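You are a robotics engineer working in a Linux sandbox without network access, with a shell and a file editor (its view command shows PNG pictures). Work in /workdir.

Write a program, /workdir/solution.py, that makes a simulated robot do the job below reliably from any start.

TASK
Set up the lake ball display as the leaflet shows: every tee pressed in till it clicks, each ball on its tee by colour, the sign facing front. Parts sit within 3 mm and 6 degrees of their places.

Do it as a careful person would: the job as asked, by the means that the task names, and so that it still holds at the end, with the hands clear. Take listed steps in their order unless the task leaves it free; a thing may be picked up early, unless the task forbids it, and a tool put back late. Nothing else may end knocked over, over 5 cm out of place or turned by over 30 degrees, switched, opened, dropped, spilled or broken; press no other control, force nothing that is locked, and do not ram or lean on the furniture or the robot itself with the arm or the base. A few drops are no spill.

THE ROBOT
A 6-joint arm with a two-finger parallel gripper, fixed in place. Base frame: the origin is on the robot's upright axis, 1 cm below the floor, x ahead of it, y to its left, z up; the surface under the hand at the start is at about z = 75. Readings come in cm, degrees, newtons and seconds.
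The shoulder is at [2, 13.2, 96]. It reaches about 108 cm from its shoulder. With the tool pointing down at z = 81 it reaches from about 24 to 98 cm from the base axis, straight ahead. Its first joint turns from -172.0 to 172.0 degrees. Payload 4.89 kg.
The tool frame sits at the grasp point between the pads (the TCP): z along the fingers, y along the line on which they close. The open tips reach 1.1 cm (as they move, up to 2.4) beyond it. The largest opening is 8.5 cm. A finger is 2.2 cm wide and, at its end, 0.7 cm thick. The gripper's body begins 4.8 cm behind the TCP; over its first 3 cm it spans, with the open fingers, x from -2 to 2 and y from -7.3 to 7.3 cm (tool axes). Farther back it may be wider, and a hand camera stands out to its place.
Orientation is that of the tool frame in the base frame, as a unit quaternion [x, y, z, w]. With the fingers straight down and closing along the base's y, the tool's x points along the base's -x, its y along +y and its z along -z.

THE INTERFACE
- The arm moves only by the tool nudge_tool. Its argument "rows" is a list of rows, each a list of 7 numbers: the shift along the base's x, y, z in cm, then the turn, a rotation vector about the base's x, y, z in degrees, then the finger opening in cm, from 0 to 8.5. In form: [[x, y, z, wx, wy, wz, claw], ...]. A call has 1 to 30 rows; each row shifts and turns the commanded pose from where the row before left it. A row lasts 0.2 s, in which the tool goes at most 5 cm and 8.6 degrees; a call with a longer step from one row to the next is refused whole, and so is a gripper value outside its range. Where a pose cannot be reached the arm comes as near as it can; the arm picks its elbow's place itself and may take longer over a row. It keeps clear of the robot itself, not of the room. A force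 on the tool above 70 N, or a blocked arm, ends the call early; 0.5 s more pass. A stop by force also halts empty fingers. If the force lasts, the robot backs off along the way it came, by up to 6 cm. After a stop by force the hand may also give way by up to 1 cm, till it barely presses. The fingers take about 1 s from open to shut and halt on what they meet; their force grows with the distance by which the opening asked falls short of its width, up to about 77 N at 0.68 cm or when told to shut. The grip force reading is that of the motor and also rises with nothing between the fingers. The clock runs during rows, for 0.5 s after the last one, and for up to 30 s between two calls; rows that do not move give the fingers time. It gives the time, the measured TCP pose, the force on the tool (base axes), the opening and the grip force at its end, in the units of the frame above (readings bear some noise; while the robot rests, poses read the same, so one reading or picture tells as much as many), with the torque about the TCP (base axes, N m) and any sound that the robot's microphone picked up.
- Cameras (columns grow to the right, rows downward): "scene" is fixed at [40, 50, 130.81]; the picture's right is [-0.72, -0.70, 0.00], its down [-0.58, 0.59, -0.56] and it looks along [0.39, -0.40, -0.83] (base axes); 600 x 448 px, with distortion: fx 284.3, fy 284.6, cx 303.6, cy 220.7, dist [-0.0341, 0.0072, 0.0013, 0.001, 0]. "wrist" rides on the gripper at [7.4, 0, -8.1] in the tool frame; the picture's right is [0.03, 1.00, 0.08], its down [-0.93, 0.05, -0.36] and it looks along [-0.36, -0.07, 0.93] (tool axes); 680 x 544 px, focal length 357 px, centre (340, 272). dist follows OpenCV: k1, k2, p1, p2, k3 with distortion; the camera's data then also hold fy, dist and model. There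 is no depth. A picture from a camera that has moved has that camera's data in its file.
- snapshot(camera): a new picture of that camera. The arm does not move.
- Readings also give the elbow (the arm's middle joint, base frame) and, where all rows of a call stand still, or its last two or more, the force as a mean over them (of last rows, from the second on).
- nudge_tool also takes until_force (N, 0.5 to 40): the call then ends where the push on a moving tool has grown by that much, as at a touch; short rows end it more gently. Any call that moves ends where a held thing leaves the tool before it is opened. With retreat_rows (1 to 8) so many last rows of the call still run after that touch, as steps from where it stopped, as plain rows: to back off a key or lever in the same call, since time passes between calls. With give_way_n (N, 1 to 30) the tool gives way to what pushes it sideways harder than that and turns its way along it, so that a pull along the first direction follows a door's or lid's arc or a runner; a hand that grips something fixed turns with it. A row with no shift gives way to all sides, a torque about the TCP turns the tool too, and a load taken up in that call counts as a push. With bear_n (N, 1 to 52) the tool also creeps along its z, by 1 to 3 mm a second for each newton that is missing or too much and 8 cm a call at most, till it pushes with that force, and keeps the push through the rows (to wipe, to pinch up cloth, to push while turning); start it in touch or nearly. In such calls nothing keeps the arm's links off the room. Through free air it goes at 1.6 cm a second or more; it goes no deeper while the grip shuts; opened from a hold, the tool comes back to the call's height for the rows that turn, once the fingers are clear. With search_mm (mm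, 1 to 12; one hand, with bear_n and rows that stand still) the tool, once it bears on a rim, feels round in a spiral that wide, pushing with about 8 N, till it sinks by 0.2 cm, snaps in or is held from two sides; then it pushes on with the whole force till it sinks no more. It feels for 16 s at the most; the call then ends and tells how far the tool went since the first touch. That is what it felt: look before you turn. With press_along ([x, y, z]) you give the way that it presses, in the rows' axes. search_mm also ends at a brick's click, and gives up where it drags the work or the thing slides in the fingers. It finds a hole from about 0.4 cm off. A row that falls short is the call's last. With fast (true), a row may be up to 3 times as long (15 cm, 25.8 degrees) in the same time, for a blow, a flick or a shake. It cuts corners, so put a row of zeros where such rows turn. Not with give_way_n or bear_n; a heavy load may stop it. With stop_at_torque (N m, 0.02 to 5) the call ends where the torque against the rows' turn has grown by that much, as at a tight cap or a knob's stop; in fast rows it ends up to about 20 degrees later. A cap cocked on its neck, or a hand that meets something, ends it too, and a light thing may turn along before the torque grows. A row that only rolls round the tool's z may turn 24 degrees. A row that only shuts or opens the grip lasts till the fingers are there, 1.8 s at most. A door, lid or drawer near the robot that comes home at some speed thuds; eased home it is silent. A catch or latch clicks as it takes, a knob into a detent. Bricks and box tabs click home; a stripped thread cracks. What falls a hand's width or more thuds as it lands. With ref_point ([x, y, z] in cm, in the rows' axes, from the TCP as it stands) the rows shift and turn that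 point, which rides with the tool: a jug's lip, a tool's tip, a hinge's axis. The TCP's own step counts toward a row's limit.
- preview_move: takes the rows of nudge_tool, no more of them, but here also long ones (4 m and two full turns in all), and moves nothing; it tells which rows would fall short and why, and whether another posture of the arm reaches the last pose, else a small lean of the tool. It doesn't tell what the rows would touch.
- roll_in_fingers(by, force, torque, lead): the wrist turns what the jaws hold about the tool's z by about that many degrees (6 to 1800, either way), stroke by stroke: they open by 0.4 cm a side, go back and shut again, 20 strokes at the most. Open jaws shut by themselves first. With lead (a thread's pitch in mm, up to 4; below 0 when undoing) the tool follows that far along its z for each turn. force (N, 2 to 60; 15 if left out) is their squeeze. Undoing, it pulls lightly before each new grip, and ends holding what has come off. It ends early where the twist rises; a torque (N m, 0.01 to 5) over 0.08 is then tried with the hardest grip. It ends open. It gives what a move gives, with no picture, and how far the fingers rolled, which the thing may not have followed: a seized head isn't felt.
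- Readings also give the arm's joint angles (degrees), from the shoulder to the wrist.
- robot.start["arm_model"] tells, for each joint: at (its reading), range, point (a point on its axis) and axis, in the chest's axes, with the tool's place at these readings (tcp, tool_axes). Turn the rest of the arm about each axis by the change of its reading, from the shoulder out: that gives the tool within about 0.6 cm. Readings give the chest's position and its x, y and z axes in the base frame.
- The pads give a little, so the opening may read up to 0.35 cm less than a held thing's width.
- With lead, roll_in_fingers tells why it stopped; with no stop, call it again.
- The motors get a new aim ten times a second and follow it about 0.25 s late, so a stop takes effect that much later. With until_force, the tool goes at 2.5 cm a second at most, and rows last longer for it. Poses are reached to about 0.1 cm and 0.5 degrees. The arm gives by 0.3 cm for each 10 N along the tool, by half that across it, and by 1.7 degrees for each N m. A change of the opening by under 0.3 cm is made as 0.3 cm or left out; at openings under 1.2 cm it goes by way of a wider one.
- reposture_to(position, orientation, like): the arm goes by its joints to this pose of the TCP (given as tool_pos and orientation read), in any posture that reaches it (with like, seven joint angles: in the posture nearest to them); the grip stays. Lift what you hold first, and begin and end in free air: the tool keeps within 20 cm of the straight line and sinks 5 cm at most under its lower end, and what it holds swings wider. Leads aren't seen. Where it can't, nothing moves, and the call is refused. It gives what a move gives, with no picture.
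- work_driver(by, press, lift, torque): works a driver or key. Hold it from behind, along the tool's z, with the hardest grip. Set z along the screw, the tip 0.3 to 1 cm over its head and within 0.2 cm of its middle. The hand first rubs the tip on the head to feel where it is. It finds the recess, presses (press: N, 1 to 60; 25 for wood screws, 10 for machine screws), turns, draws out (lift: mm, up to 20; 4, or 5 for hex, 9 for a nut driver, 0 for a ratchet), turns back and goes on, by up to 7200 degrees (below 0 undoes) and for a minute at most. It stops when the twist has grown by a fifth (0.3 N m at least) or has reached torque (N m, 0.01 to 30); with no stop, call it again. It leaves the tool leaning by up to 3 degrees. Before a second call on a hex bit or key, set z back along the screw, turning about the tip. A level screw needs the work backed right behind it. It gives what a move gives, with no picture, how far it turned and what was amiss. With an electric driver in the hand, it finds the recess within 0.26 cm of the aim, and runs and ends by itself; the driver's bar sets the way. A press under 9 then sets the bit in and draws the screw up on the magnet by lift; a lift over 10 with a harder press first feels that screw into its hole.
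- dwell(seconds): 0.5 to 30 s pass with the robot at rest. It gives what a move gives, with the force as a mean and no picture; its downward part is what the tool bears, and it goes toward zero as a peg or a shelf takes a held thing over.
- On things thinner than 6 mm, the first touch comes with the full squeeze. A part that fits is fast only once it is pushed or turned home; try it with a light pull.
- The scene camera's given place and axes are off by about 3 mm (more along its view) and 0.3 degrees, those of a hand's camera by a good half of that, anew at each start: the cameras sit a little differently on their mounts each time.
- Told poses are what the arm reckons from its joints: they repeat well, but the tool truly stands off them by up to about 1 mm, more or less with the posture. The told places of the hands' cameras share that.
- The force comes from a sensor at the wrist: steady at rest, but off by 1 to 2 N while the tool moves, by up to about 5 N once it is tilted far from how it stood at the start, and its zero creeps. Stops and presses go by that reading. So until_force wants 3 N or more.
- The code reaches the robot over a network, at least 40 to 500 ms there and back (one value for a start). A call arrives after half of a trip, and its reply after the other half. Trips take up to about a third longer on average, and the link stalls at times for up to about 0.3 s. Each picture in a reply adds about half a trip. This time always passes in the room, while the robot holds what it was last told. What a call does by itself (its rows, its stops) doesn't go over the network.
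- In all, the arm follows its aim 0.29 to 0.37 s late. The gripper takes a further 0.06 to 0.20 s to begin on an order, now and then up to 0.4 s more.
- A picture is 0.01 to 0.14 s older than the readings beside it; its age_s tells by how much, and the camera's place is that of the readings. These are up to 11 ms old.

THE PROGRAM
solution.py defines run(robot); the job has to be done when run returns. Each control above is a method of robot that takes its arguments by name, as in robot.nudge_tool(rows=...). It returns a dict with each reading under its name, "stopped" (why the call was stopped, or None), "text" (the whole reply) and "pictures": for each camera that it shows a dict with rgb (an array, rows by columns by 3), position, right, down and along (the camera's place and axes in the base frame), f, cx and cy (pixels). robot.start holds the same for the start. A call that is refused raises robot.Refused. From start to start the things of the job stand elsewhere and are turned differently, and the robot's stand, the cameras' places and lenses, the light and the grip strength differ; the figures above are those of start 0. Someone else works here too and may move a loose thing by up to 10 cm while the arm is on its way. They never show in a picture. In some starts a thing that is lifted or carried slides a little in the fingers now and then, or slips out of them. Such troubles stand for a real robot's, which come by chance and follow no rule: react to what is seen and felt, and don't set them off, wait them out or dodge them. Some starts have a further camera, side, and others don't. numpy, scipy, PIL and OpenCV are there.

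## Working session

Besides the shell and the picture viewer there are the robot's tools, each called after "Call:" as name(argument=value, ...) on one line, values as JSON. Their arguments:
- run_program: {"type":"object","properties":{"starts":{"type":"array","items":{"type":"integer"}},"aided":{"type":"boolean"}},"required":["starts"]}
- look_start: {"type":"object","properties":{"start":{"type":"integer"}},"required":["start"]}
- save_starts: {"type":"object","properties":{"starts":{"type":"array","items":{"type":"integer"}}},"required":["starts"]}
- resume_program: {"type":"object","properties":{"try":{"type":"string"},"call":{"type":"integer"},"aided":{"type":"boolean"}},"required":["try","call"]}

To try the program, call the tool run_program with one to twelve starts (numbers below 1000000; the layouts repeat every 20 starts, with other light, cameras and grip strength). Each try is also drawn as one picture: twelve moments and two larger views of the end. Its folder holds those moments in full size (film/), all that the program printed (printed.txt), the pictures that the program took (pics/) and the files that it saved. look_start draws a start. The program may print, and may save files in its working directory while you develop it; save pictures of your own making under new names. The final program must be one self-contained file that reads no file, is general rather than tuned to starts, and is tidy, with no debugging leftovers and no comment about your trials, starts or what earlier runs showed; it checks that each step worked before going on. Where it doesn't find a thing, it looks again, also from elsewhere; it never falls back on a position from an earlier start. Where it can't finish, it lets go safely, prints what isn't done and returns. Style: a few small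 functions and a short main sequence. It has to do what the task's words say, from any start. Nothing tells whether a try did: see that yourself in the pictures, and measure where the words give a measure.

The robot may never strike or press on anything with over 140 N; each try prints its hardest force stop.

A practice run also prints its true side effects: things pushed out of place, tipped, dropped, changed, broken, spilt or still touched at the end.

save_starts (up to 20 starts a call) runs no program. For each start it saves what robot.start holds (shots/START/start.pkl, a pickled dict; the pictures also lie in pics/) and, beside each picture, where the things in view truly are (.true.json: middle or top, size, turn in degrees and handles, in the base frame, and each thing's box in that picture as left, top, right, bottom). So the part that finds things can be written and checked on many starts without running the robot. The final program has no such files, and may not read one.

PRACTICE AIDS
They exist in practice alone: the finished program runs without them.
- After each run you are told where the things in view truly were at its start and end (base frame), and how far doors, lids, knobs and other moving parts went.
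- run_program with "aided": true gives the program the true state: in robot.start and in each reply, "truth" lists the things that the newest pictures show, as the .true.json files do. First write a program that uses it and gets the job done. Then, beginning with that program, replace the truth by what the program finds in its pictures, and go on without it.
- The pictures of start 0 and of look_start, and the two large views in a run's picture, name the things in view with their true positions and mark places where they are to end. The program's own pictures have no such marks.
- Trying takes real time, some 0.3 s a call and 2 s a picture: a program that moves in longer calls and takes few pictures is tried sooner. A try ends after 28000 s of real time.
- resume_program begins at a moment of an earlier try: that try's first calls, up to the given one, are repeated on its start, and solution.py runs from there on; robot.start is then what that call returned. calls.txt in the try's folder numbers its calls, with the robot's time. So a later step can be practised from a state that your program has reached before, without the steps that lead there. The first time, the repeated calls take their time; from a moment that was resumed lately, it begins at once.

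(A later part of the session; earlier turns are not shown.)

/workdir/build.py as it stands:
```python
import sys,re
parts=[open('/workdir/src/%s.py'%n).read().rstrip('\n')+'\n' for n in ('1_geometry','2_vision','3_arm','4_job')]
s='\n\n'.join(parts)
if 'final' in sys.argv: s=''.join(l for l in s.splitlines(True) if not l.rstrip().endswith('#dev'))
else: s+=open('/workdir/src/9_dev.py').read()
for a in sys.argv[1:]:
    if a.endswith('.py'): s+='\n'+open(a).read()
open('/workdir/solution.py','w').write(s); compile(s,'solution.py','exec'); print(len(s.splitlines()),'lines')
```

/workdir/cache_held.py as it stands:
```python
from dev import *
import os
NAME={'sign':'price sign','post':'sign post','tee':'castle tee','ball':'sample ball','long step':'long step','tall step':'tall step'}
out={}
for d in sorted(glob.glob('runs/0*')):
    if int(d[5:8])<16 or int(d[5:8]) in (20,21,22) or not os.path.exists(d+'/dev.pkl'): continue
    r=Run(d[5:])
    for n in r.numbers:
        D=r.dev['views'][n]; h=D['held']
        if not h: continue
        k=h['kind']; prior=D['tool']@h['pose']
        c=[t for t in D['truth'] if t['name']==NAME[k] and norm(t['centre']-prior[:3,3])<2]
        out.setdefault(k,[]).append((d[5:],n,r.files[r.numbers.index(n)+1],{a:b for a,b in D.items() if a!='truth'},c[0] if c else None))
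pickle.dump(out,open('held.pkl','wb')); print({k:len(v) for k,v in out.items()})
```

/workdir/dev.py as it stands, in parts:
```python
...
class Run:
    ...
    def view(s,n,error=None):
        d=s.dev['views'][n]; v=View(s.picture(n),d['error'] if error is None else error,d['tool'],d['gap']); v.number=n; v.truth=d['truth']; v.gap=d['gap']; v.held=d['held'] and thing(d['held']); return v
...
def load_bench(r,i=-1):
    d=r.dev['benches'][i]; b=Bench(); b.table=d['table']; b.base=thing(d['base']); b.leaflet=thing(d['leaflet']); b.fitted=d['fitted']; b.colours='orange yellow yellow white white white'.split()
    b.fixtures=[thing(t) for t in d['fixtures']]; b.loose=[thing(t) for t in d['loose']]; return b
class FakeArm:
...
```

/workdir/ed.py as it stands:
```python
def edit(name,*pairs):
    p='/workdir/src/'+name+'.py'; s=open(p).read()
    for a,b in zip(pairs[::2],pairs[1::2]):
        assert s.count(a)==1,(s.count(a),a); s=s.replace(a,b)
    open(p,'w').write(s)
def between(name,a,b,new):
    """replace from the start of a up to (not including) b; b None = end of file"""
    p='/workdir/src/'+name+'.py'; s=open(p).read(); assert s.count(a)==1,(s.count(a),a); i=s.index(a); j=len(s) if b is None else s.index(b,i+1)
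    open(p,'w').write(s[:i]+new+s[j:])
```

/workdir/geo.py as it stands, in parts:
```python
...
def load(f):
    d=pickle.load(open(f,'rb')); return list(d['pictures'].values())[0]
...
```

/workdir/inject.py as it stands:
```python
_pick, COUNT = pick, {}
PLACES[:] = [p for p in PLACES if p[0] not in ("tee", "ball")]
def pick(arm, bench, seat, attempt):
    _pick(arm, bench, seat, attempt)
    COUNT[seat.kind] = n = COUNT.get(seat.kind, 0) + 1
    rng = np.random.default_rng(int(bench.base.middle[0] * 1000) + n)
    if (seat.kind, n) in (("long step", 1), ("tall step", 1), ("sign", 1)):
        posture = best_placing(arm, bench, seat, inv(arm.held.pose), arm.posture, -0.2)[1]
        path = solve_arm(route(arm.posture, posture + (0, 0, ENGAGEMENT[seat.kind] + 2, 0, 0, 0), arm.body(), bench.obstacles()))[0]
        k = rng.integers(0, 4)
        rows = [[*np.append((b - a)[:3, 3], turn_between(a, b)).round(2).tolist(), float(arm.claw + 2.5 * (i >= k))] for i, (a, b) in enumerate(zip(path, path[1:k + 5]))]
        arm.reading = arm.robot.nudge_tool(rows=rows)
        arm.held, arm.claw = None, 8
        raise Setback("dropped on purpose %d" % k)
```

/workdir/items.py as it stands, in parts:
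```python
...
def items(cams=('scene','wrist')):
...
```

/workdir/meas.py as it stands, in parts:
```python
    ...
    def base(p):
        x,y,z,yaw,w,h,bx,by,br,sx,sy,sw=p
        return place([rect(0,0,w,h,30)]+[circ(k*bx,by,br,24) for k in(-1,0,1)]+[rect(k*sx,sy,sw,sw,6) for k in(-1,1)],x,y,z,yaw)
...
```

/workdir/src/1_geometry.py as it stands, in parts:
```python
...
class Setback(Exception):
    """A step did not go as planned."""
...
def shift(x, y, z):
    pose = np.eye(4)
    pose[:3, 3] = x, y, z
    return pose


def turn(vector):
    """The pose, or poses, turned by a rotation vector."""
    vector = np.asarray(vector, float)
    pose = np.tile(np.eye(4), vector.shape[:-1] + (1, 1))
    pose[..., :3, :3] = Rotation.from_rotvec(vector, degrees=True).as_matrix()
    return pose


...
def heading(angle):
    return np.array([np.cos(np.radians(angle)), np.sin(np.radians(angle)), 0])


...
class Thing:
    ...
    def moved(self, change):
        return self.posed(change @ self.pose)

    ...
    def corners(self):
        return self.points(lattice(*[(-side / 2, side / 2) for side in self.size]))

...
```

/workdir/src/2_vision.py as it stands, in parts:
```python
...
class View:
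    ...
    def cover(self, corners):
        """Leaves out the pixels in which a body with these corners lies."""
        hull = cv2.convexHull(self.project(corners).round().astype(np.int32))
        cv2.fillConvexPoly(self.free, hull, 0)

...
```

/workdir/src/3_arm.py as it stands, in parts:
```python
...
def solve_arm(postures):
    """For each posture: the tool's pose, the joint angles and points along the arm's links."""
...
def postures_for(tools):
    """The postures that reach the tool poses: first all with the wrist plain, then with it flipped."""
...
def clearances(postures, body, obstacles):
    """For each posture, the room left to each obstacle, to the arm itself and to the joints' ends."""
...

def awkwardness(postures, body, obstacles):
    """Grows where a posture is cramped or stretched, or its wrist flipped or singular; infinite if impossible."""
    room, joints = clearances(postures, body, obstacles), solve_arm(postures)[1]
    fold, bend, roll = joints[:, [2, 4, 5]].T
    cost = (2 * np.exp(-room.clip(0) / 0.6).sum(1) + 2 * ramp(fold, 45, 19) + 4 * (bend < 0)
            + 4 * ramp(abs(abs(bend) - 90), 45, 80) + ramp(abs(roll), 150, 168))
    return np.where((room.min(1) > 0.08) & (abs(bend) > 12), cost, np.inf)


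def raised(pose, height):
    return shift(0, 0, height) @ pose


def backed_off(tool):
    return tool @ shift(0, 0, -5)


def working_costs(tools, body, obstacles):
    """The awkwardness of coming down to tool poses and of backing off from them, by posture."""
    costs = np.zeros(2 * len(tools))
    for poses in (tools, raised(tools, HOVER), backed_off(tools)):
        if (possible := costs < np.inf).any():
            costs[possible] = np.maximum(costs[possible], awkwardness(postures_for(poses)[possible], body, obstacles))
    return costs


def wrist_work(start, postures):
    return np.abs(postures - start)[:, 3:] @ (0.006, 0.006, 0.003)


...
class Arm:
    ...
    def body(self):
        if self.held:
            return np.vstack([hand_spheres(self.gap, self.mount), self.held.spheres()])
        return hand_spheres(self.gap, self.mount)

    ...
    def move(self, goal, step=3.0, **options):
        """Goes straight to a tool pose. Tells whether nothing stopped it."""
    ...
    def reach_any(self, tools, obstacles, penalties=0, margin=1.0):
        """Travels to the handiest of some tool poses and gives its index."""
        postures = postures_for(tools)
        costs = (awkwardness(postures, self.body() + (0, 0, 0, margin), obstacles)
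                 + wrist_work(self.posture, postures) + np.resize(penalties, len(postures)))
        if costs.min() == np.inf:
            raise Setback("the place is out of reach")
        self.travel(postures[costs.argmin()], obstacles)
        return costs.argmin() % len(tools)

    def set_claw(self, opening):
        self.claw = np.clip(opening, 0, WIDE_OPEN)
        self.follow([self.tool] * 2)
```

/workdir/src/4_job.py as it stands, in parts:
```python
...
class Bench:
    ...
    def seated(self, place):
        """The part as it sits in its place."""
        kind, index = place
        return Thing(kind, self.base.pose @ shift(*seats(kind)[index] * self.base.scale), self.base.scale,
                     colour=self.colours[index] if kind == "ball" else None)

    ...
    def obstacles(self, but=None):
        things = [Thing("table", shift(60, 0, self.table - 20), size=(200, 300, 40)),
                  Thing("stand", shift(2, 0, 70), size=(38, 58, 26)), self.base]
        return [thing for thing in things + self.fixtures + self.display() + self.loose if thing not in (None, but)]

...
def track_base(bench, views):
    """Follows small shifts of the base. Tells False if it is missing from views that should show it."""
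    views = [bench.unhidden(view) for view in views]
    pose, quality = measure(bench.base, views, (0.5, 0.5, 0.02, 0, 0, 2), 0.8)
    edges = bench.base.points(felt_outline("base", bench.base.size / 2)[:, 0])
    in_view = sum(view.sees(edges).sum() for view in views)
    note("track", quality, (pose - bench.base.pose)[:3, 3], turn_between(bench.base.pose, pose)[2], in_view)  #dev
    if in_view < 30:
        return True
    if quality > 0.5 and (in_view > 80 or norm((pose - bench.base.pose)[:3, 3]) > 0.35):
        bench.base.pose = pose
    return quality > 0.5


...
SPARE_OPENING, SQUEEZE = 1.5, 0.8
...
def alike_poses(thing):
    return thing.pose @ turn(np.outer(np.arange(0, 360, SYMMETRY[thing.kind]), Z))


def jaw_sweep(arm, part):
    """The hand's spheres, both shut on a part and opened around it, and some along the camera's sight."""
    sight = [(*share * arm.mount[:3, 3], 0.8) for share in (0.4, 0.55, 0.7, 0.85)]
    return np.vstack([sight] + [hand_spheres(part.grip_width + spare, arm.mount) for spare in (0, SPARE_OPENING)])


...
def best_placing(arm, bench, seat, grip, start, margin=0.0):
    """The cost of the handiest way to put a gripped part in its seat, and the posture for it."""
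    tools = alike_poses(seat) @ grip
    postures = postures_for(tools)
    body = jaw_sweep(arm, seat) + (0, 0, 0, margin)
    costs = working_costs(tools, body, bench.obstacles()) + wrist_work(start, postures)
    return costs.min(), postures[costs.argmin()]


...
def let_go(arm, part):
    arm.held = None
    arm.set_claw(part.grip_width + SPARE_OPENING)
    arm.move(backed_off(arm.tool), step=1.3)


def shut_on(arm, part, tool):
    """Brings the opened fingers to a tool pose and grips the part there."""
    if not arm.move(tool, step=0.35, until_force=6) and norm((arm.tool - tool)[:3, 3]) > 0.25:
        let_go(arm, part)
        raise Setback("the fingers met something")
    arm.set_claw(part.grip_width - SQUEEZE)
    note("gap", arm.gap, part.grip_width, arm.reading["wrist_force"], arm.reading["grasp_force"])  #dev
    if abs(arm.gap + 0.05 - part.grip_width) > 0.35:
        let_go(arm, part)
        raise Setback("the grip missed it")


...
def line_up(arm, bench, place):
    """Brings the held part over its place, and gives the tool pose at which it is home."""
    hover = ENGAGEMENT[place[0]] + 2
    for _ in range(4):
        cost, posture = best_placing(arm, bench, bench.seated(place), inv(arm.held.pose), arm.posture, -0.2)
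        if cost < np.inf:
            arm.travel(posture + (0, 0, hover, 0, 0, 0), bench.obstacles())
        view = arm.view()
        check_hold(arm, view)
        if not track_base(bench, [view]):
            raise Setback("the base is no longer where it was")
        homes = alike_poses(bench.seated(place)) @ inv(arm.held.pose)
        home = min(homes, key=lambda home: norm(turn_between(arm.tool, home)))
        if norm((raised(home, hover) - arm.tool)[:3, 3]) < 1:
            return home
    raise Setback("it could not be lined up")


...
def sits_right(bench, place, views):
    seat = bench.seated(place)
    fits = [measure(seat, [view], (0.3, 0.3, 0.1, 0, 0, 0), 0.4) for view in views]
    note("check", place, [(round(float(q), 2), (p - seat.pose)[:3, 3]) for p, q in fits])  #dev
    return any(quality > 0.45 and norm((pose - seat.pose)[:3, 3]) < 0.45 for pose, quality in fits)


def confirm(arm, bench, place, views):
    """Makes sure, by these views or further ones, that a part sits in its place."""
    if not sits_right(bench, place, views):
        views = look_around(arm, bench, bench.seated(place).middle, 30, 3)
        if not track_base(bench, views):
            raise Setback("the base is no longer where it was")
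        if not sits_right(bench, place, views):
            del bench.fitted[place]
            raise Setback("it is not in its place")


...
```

```bash
cd /workdir && python rep.py 026 | cut -c1-170
```

```text
026_start502 grip 34 lo1 ta1 te1/39 te1/38 te1/40 te1/42 te1/38 te1/40 po1 po1 si1c ba1 ba1 ba1 ba1 ba1 ba1 [332] cpu 31.98
026_start503 grip 21 lo2 ta1 te1/25 te1/26 te1/25 te1/28 te1/23 te1/27 po4 po1 si1c ba1 ba1 ba1 ba1 ba1 ba1 [332] cpu 36.44
026_start504 grip 47 lo1 ta2 te1/38 te1/28 te1/23 te1/27 te1/27 te1/25 po1 po1 si1c ba1 ba1 ba1 ba1 ba1 ba1 [323] cpu 39.19
026_start507 grip 55 lo1 ta1 te1/38 te1/46 te1/39 te1/47 te1/46 te1/46 po1 po0 po1 si0 si1c ba1 ba1 ba1 ba1 ba1 ba1 [402] cpu 59.9
     [215] SETBACK fit ('post', 1) it is no longer where it was
     [266] SETBACK fit ('sign', 0) it could not be lined up
026_start508 grip 47 lo1 ta1 te1/48 te1/39 te1/39 te1/47 te1/38 te1/48 po1 po1 si1c ba1 ba1 ba1 ba1 ba1 ba1 [329] cpu 34.75
026_start509 grip 50 lo1 ta2 te1/22 te1/37 te1/22 te1/26 te1/36 te1/22 po1 po1 si1c ba1 ba1 ba1 ba1 ba1 ba1 [328] cpu 34.22
026_start510 grip 45 lo1 ta1 te1/27 te1/28 te1/26 te1/25 te1/27 te1/29 po0 po1 po1 si1c ba1 ba1 ba1 ba1 ba1 ba1 [355] cpu 40.64
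     [34] check ('long step', 0) [(0.54, ([ 0.02,0.06, -0.02]))]
     [187] !! stopped in row 6: the held thing left the tool; the commanded pose is now the measured one
     [187] SETBACK fit ('post', 0) it slipped out of the fingers
     [289] in hand 0.82 [-0.06  0.04 -0.31] [-0. -0. -0.] 0.31 ba
026_start511 grip 61 lo1 ta2 te1/30 te1/39 te1/26 te1/36 te1/26 te1/26 po1 po1 si3c ba1 ba1 ba1 ba1 ba1 ba1 [331] cpu 30.73
026_start513 grip 45 lo1 ta2 te1/36 te1/37 te1/37 te1/46 te1/35 te0 te0 te0 te1/36 po1 po3 si3c ba1 ba1 ba1 ba1 ba1 ba1 [424] cpu 100.39
     [171] SETBACK fit ('tee', 5) the fingers met something
     [197] SETBACK fit ('tee', 5) the fingers met something
     [223] SETBACK fit ('tee', 5) the fingers met something
026_start518 grip 49 lo1 ta1 te1 te1/11 te1 te1/12 te1/11 te1/10 po1 po1 si1c ba1 ba1 ba1 ba1 ba1 ba1 [311] cpu 37.53
     [199] check ('post', 1) [(0.83, ([-0.07, -0.09,0.03])), (0.77, ([-0.08,0.11, -0.01])), (0.79, ([0.17, 0.2 , 0.04]))]
026_start533 grip 66 lo1 ta2 te1/25 te1/22 te1/25 te1/24 te1/23 te0 te1/24 po3 po1 si1c ba1 ba1 ba1 ba1 ba1 ba1 [355] cpu 64.28
     [161] SETBACK fit ('tee', 5) the fingers met something
026_start547 grip 60 lo0 lo1 ta1 te1 te1/9 te1 te1/12 te1/10 te1/24 po1 po1 si2c ba1 ba1 ba1 ba1 ba1 ba1 [341] cpu 42.65
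     [28] !! stopped in row 1: the held thing left the tool; the commanded pose is now the measured one
     [28] SETBACK fit ('long step', 0) it slipped out of the fingers
     [237] in hand 0.97 [-0.12  0.    0.26] [-0.17  0.23  0.26] 0.33 si
```

```bash
cd /workdir && awk '/grip sign/{f=1} f' runs/026_start507/log.txt | head -22 | cut -c1-170; grep -E "^\[(16[0-9]|17[01]|19[0-7]|21[5-9]|22[0-3]|24[0-9])\]" runs/026_start513/log.txt | cut -c1-170; sed -n '/^169 /p;/^195 /p;/^221 /p;/^247 /p' runs/026_start513/moves.txt | cut -c1-200;  python dev.py 026_start513 163 165 168 194 220 246
```

```text
[255] grip sign 5.54 [-0.49 -1.39  0.  ] [ 0.5   0.87 -0.  ] [35.42 -4.32 77.76 26.33 75.08 27.49]
[259] relook 0.99 [ 0.02 -0.    0.  ] 0.03
[261] gap 5.15 5.16 [0.7, -1.1, 0.3] 65.1
[263] in hand 0.89 [-0.07 -0.01  0.07] [-0.01  0.43  0.08] 0.17
[263] track 1.0 [-0.07 -0.   -0.  ] 0.0 34
[264] in hand 0.89 [-0.07 -0.01  0.07] [-0.    0.4   0.08] 0.17
[264] track 1.0 [-0.07 -0.   -0.  ] -0.01 34
[265] in hand 0.89 [-0.08 -0.01  0.07] [-0.01  0.42  0.08] 0.17
[265] track 1.0 [-0.07 -0.   -0.  ] -0.0 34
[266] in hand 0.89 [-0.08 -0.01  0.07] [-0.01  0.41  0.08] 0.17
[266] track 1.0 [-0.07 -0.   -0.  ] -0.0 34
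[266] SETBACK fit ('sign', 0) it could not be lined up
[283] track 1.0 [0.01 0.01 0.  ] -0.05 296
[287] track 1.0 [-0.02  0.    0.01] 0.05 260
[287] stock si WYWYWO
[292] lying 0.96 0.95 [-0.    0.    0.01] [ 0.11 -1.33  0.04]
[292] examined sign 1 [35.36 -3.89 76.36] [0.0]
[292] grip sign 4.04 [-1.7 -1.3  0. ] [ 0.71  0.71 -0.  ] [35.62 -5.57 77.66 41.86 71.71 19.3 ]
[296] relook 0.98 [ 0.01 -0.03  0.  ] 0.04
[298] gap 5.15 5.16 [0.5, -1.7, 1.0] 57.0
[301] in hand 0.95 [-0.02  0.02  0.18] [-0.02  0.22 -0.04] 0.19
[301] track 0.6 [-0.11  0.09  0.  ] -0.05 14
[164] pressed True [ 0.13  0.02 -0.08] [-5.5, -1.6, 35.2]
[165] grip tee 17.39 [2.05 0.   2.6 ] [-0.71  0.   -0.71] [47.34 50.9  75.85 29.6  54.41 45.69]
[168] relook 0.65 [-0.07 -0.05  0.  ] 0.0
[171] SETBACK fit ('tee', 5) the fingers met something
[191] examined tee 1 [44.93 52.11 73.79] [0.0]
[191] grip tee 16.96 [2.05 0.   2.6 ] [-0.71  0.   -0.71] [47.15 50.75 75.85 28.39 53.49 47.75]
[194] relook 0.79 [-0.    0.02  0.  ] 0.0
[197] SETBACK fit ('tee', 5) the fingers met something
[217] examined tee 1 [44.94 52.12 73.79] [0.0]
[217] grip tee 18.1 [2.21 0.   2.42] [-0.82  0.   -0.57] [46.99 50.84 76.   19.31 60.23 54.79]
[220] relook 0.81 [ 0.02 -0.02  0.  ] 0.0
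[223] SETBACK fit ('tee', 5) the fingers met something
[243] examined tee 1 [44.95 52.1  73.79] [0.0]
[243] grip tee 16.32 [2.05 0.   2.6 ] [-0.71  0.   -0.71] [47.16 50.74 75.85 28.36 53.47 47.8 ]
[246] relook 0.81 [-0.01 -0.    0.  ] 0.0
[248] gap 1.25 1.23 [1.2, 1.7, 1.7] 53.4
169 t 350.2 n 15 [-0.04 -0.04 -5.06] claw 2.73 {'until_force': 6} -> [47.3, 50.87, 76.58] F [1.5, 2.1, 1.5] M [-0.27, 0.0, 0.19] gap 2.69 0.0 stopped in row 15: the force on the tool changed by as muc
195 t 413.8 n 15 [ 0.02  0.01 -4.96] claw 2.73 {'until_force': 6} -> [47.14, 50.81, 76.52] F [1.6, 2.5, 1.6] M [-0.27, -0.01, 0.17] gap 2.76 0.0 stopped in row 15: the force on the tool changed by as 
221 t 475.5 n 15 [ 0.03  0.01 -5.  ] claw 2.73 {'until_force': 6} -> [46.99, 50.9, 76.5] F [1.2, 1.1, 0.0] M [-0.15, 0.11, 0.09] gap 2.71 0.1 stopped in row 15: the force on the tool changed by as muc
247 t 542.3 n 15 [ 0.06 -0.01 -4.95] claw 2.73 {'until_force': 6} -> [47.18, 50.79, 76.04] F [1.7, 2.4, 2.4] M [-0.29, -0.02, 0.17] gap 2.76 0.0 stopped in row 15: the force on the tool changed by as 
```

View /workdir/v/a.png

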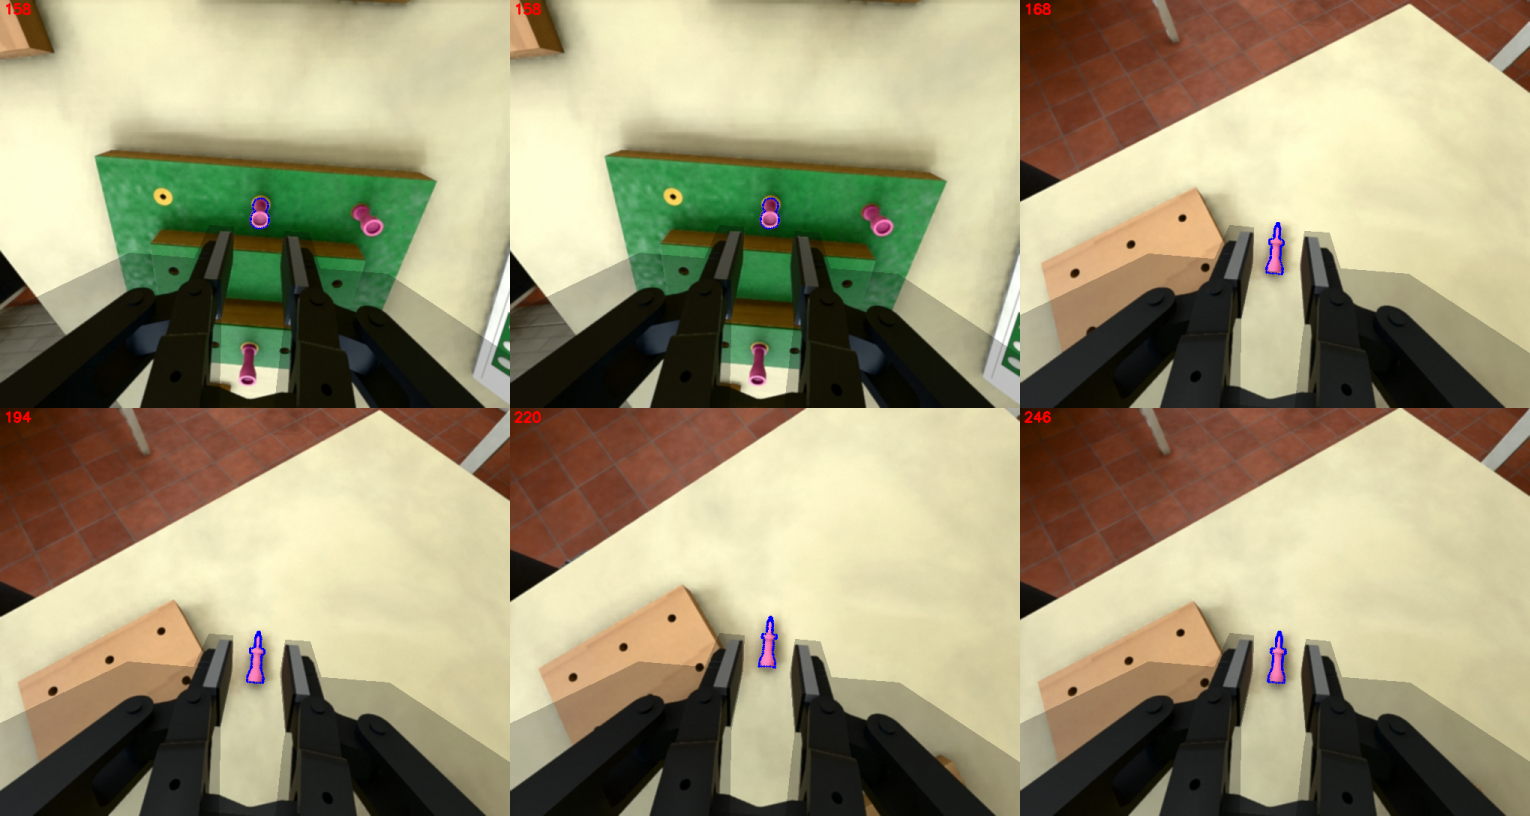

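```bash
cd /workdir && cat > x1.py <<'E'
from dev import *
r=Run('026_start507'); b=load_bench(r,-1); a=FakeArm(r)
v=r.view(263); seat=b.seated(('sign',0)); tools=alike_poses(seat)@inv(v.held.pose)
for P in (tools,raised(tools,5),backed_off(tools)):
    p=postures_for(P); print(p, solve_arm(p)[1]); c=clearances(p,jaw_sweep(a,seat),b.obstacles()); print(c.min(1),[([t.kind for t in b.obstacles()]+['own']+list('123456'))[i] for i in c.argmin(1)])
E
python x1.py
```

```text
[[ 45.86  17.32  90.04  89.92  73.59  89.69]
 [ 45.86  17.32  90.04 -90.08 -73.59 -90.31]] [[ -4.26  47.33  81.78  39.19  73.59  89.69]
 [ -4.26  67.54  77.58 235.2  -73.59 -90.31]]
[ 0.57 -1.28] ['tee', 'table']
[[ 45.86  17.32  95.04  89.92  73.59  89.69]
 [ 45.86  17.32  95.04 -90.08 -73.59 -90.31]] [[ -4.26  43.27  80.64  33.99  73.59  89.69]
 [ -4.26  62.01  79.94 232.02 -73.59 -90.31]]
[4.1  1.49] ['post', 'card']
[[ 50.54  15.56  90.05  89.93  74.81  89.69]
 [ 50.54  15.56  90.05 -90.07 -74.81 -90.31]] [[ -5.48  52.37  71.54  33.98  74.81  89.69]
 [ -5.48  71.49  67.12 228.69 -74.81 -90.31]]
[ 0.07 -4.63] ['card', 'card']
```

```bash
cd /workdir && cat > x2.py <<'E'
import glob,pickle,numpy as np,os
np.set_printoptions(suppress=True,precision=1)
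# when did the other person move things?
for d in ['017_start13','018_start220','019_start305','023_start419','025_start3','026_start507']+[x[5:] for x in sorted(glob.glob('runs/01[89]_*')+glob.glob('runs/02[36]_*'))]:
    D=pickle.load(open('runs/%s/dev.pkl'%d,'rb')); last={}
    for n,v in D['views'].items():
        for t in v['truth']:
            k=t['name']
            if k in('sample ball','castle tee','sign post'): continue
            c=np.array(t['centre'])
            if k in last and np.linalg.norm((c-last[k][1])[:2])>1.5 and abs(c[2]-last[k][1][2])<.2 and not(d.startswith('025') and k!='display base'):
                print(d,k,last[k][0],n,last[k][1],c,'tool',last[k][2],v['tool'][:3,3])
            last[k]=(n,c,v['tool'][:3,3])
E
python x2.py | sort -u; sed -n 1,22p runs/025_start3/log.txt | cut -c1-140
```

```text
018_start220 tall step 59 65 [64.7 -4.4 77.1] [66.7 -4.5 77.1] tool [64.8 -4.4 84.6] [ 34.2  35.  120. ]
025_start3 display base 23 30 [64.5 18.9 76.7] [55.1 18.3 76.7] tool [82.8 -0.6 82.5] [ 25.1  40.8 120. ]
[20] base [64.65 18.84 75.95] -11.21 size 25.08 table 74.84 oyywww
[20] stock si lo ta po po WWYWYOte te te te te te te te 
[20] grip long step 2.21 [-0.    0.    1.57] [ 0.  0. -1.] [ 82.82  -0.62  77.47  -0.    90.   114.7 ]
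[23] relook 1.0 [-0.13  0.06  0.  ] 0.02
[25] gap 5.04 5.02 [0.2, 0.2, 0.9] 19.2
[27] SETBACK fit ('long step', 0) dropped on purpose 1
[40] track 0.04 [ 0.97  0.02 -0.  ] 0.16 649
[44] track 0.99 [-0.02  0.01  0.03] -0.0 484
[44] stock si lo ta po po WYWWOYte te te te te te 
[44] grip long step 2.45 [ 0.   -0.    1.57] [-0.  0. -1.] [ 81.33   0.38  77.47   0.    90.   113.06]
[47] relook 0.97 [-0.13  0.05  0.  ] 0.0
[49] gap 5.04 5.02 [-0.1, 0.0, 0.4] 19.5
[52] in hand 0.75 [-0.06 -0.06  0.16] [-0.05 -0.67  0.18] 0.26
[52] track 0.9 [ 0.   -0.06 -0.03] 0.04 108
[55] touch [0.   0.03 1.38] [0.2, 0.0, -0.5]
[58] touch [-0.07  0.05  0.07] [-0.1, -0.1, 1.3]
[61] check ('long step', 0) [(0.72, array([-0.07,  0.  , -0.04]))]
[61] grip tall step 1.06 [-0.    0.    2.64] [ 0.  0. -1.] [68.85 -6.02 79.6  -0.   90.   47.3 ]
[64] relook 1.0 [-0.11  0.04  0.  ] -0.0
[66] gap 5.04 5.02 [0.5, 0.0, 0.7] 19.7
[68] SETBACK fit ('tall step', 0) dropped on purpose 1
[80] track 1.0 [ 0.01  0.05 -0.02] -0.02 566
```

```bash
cd /workdir && cat > e.py <<'E'
from ed import *
edit('3_arm','''def awkwardness(postures, body, obstacles):''','''def awkwardness(postures, body, obstacles, margin):''',
'''    room, joints = clearances(postures, body, obstacles), solve_arm(postures)[1]
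    fold, bend, roll = joints[:, [2, 4, 5]].T
''','''    room = clearances(postures, body, obstacles) - margin
    _, _, fold, _, bend, roll = solve_arm(postures)[1].T
''','''def working_costs(tools, body, obstacles):''','''def working_costs(tools, body, obstacles, margin=0.0):''',
'''            costs[possible] = np.maximum(costs[possible], awkwardness(postures_for(poses)[possible], body, obstacles))
''','''            here = awkwardness(postures_for(poses)[possible], body, obstacles, margin)
            costs[possible] = np.maximum(costs[possible], here)
''','''awkwardness(postures, self.body() + (0, 0, 0, margin), obstacles)''','''awkwardness(postures, self.body(), obstacles, margin)''')
edit('4_job','''    body = jaw_sweep(arm, seat) + (0, 0, 0, margin)
    costs = working_costs(tools, body, bench.obstacles()) + wrist_work(start, postures)
''','''    costs = working_costs(tools, jaw_sweep(arm, seat), bench.obstacles(), margin) + wrist_work(start, postures)
''','''arm.posture, -0.2)''','''arm.posture, -0.3)''',
'''    """Brings the opened fingers to a tool pose and grips the part there."""
    if not arm.move(tool, step=0.35, until_force=6) and norm((arm.tool - tool)[:3, 3]) > 0.25:
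        let_go(arm, part)
        raise Setback("the fingers met something")
''','''    """Brings the opened fingers to a tool pose, narrower if they meet something, and grips the part there."""
    start = arm.tool
    for _ in range(2):
        if arm.move(tool, step=0.35, until_force=6) or norm((arm.tool - tool)[:3, 3]) < 0.25:
            break
        arm.move(start, step=1.3)
        arm.set_claw(part.grip_width + 0.4 * SPARE_OPENING)
    else:
        raise Setback("the fingers met something")
''','''    if not sits_right(bench, place, views):
        views = look_around''','''    if not (track_base(bench, views) and sits_right(bench, place, views)):
        views = look_around''')
E
python e.py; python build.py; python cache_held.py; cat > x1.py <<'E'
from dev import *
import dev
dev.note=lambda *a: out.append(a)
out=[]; rng=np.random.default_rng(1); Q=[]; Q0=[]
for i,(name,n,f,D,t) in enumerate(pickle.load(open('held.pkl','rb'))['long step'][-30:]):
    r=Run(name); b=load_bench(r,0); v=r.view(n); v.cover(v.held.moved(v.tool).corners()); p0=b.base.pose.copy()
    track_base(b,[v]); Q0.append(out[-1][1])
    for k in range(25):
        d=heading(rng.uniform(0,360))*rng.uniform(1,10); a=rng.uniform(-6,6)
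        b.base.pose=shift(*d)@p0@turn(Z*a); ok=track_base(b,[v])
        if norm((b.base.pose-p0)[:3,3])>.4: Q.append(out[-1][1] if out[-1][-1]>=30 else 2)
Q=np.array(Q); print(len(Q),[(t,(Q>t).sum()) for t in (.3,.4,.5,.6,.7,1)],np.sort(Q0))
E
python x1.py
```

```text
1600 lines
{'long step': 64, 'tall step': 66, 'tee': 332, 'post': 115, 'sign': 60, 'ball': 294}
732 [(0.3, np.int64(167)), (0.4, np.int64(124)), (0.5, np.int64(59)), (0.6, np.int64(48)), (0.7, np.int64(47)), (1, np.int64(43))] [0.09 0.85 0.88 0.89 0.92 0.93 0.94 0.94 0.94 0.94 0.95 0.95 0.95 0.95 0.96 0.96 0.96 0.98 0.99 1.   1.   1.   1.   1.   1.   1.   1.   1.   1.   1.  ]
```

```bash
cd /workdir && cat runs/0{18,19,23,24,26}_*/log.txt | awk '$2=="track" && $NF>=30 {print $3, $NF}' | sort -n | head -12 | tr '\n' ';'; sed -i 's/if quality > 0.5 and (in_view/if quality > 0.6 and (in_view/; s/    return quality > 0.5$/    return quality > 0.6/' src/4_job.py; grep -n "quality > 0.6" src/4_job.py; python build.py
```

```text
0.7 157;0.79 158;0.8 76;0.81 76;0.81 77;0.82 34;0.82 76;0.83 108;0.83 67;0.84 77;0.85 111;0.86 50;136:    if quality > 0.6 and (in_view > 80 or norm((pose - bench.base.pose)[:3, 3]) > 0.35):
138:    return quality > 0.6
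1600 lines
```

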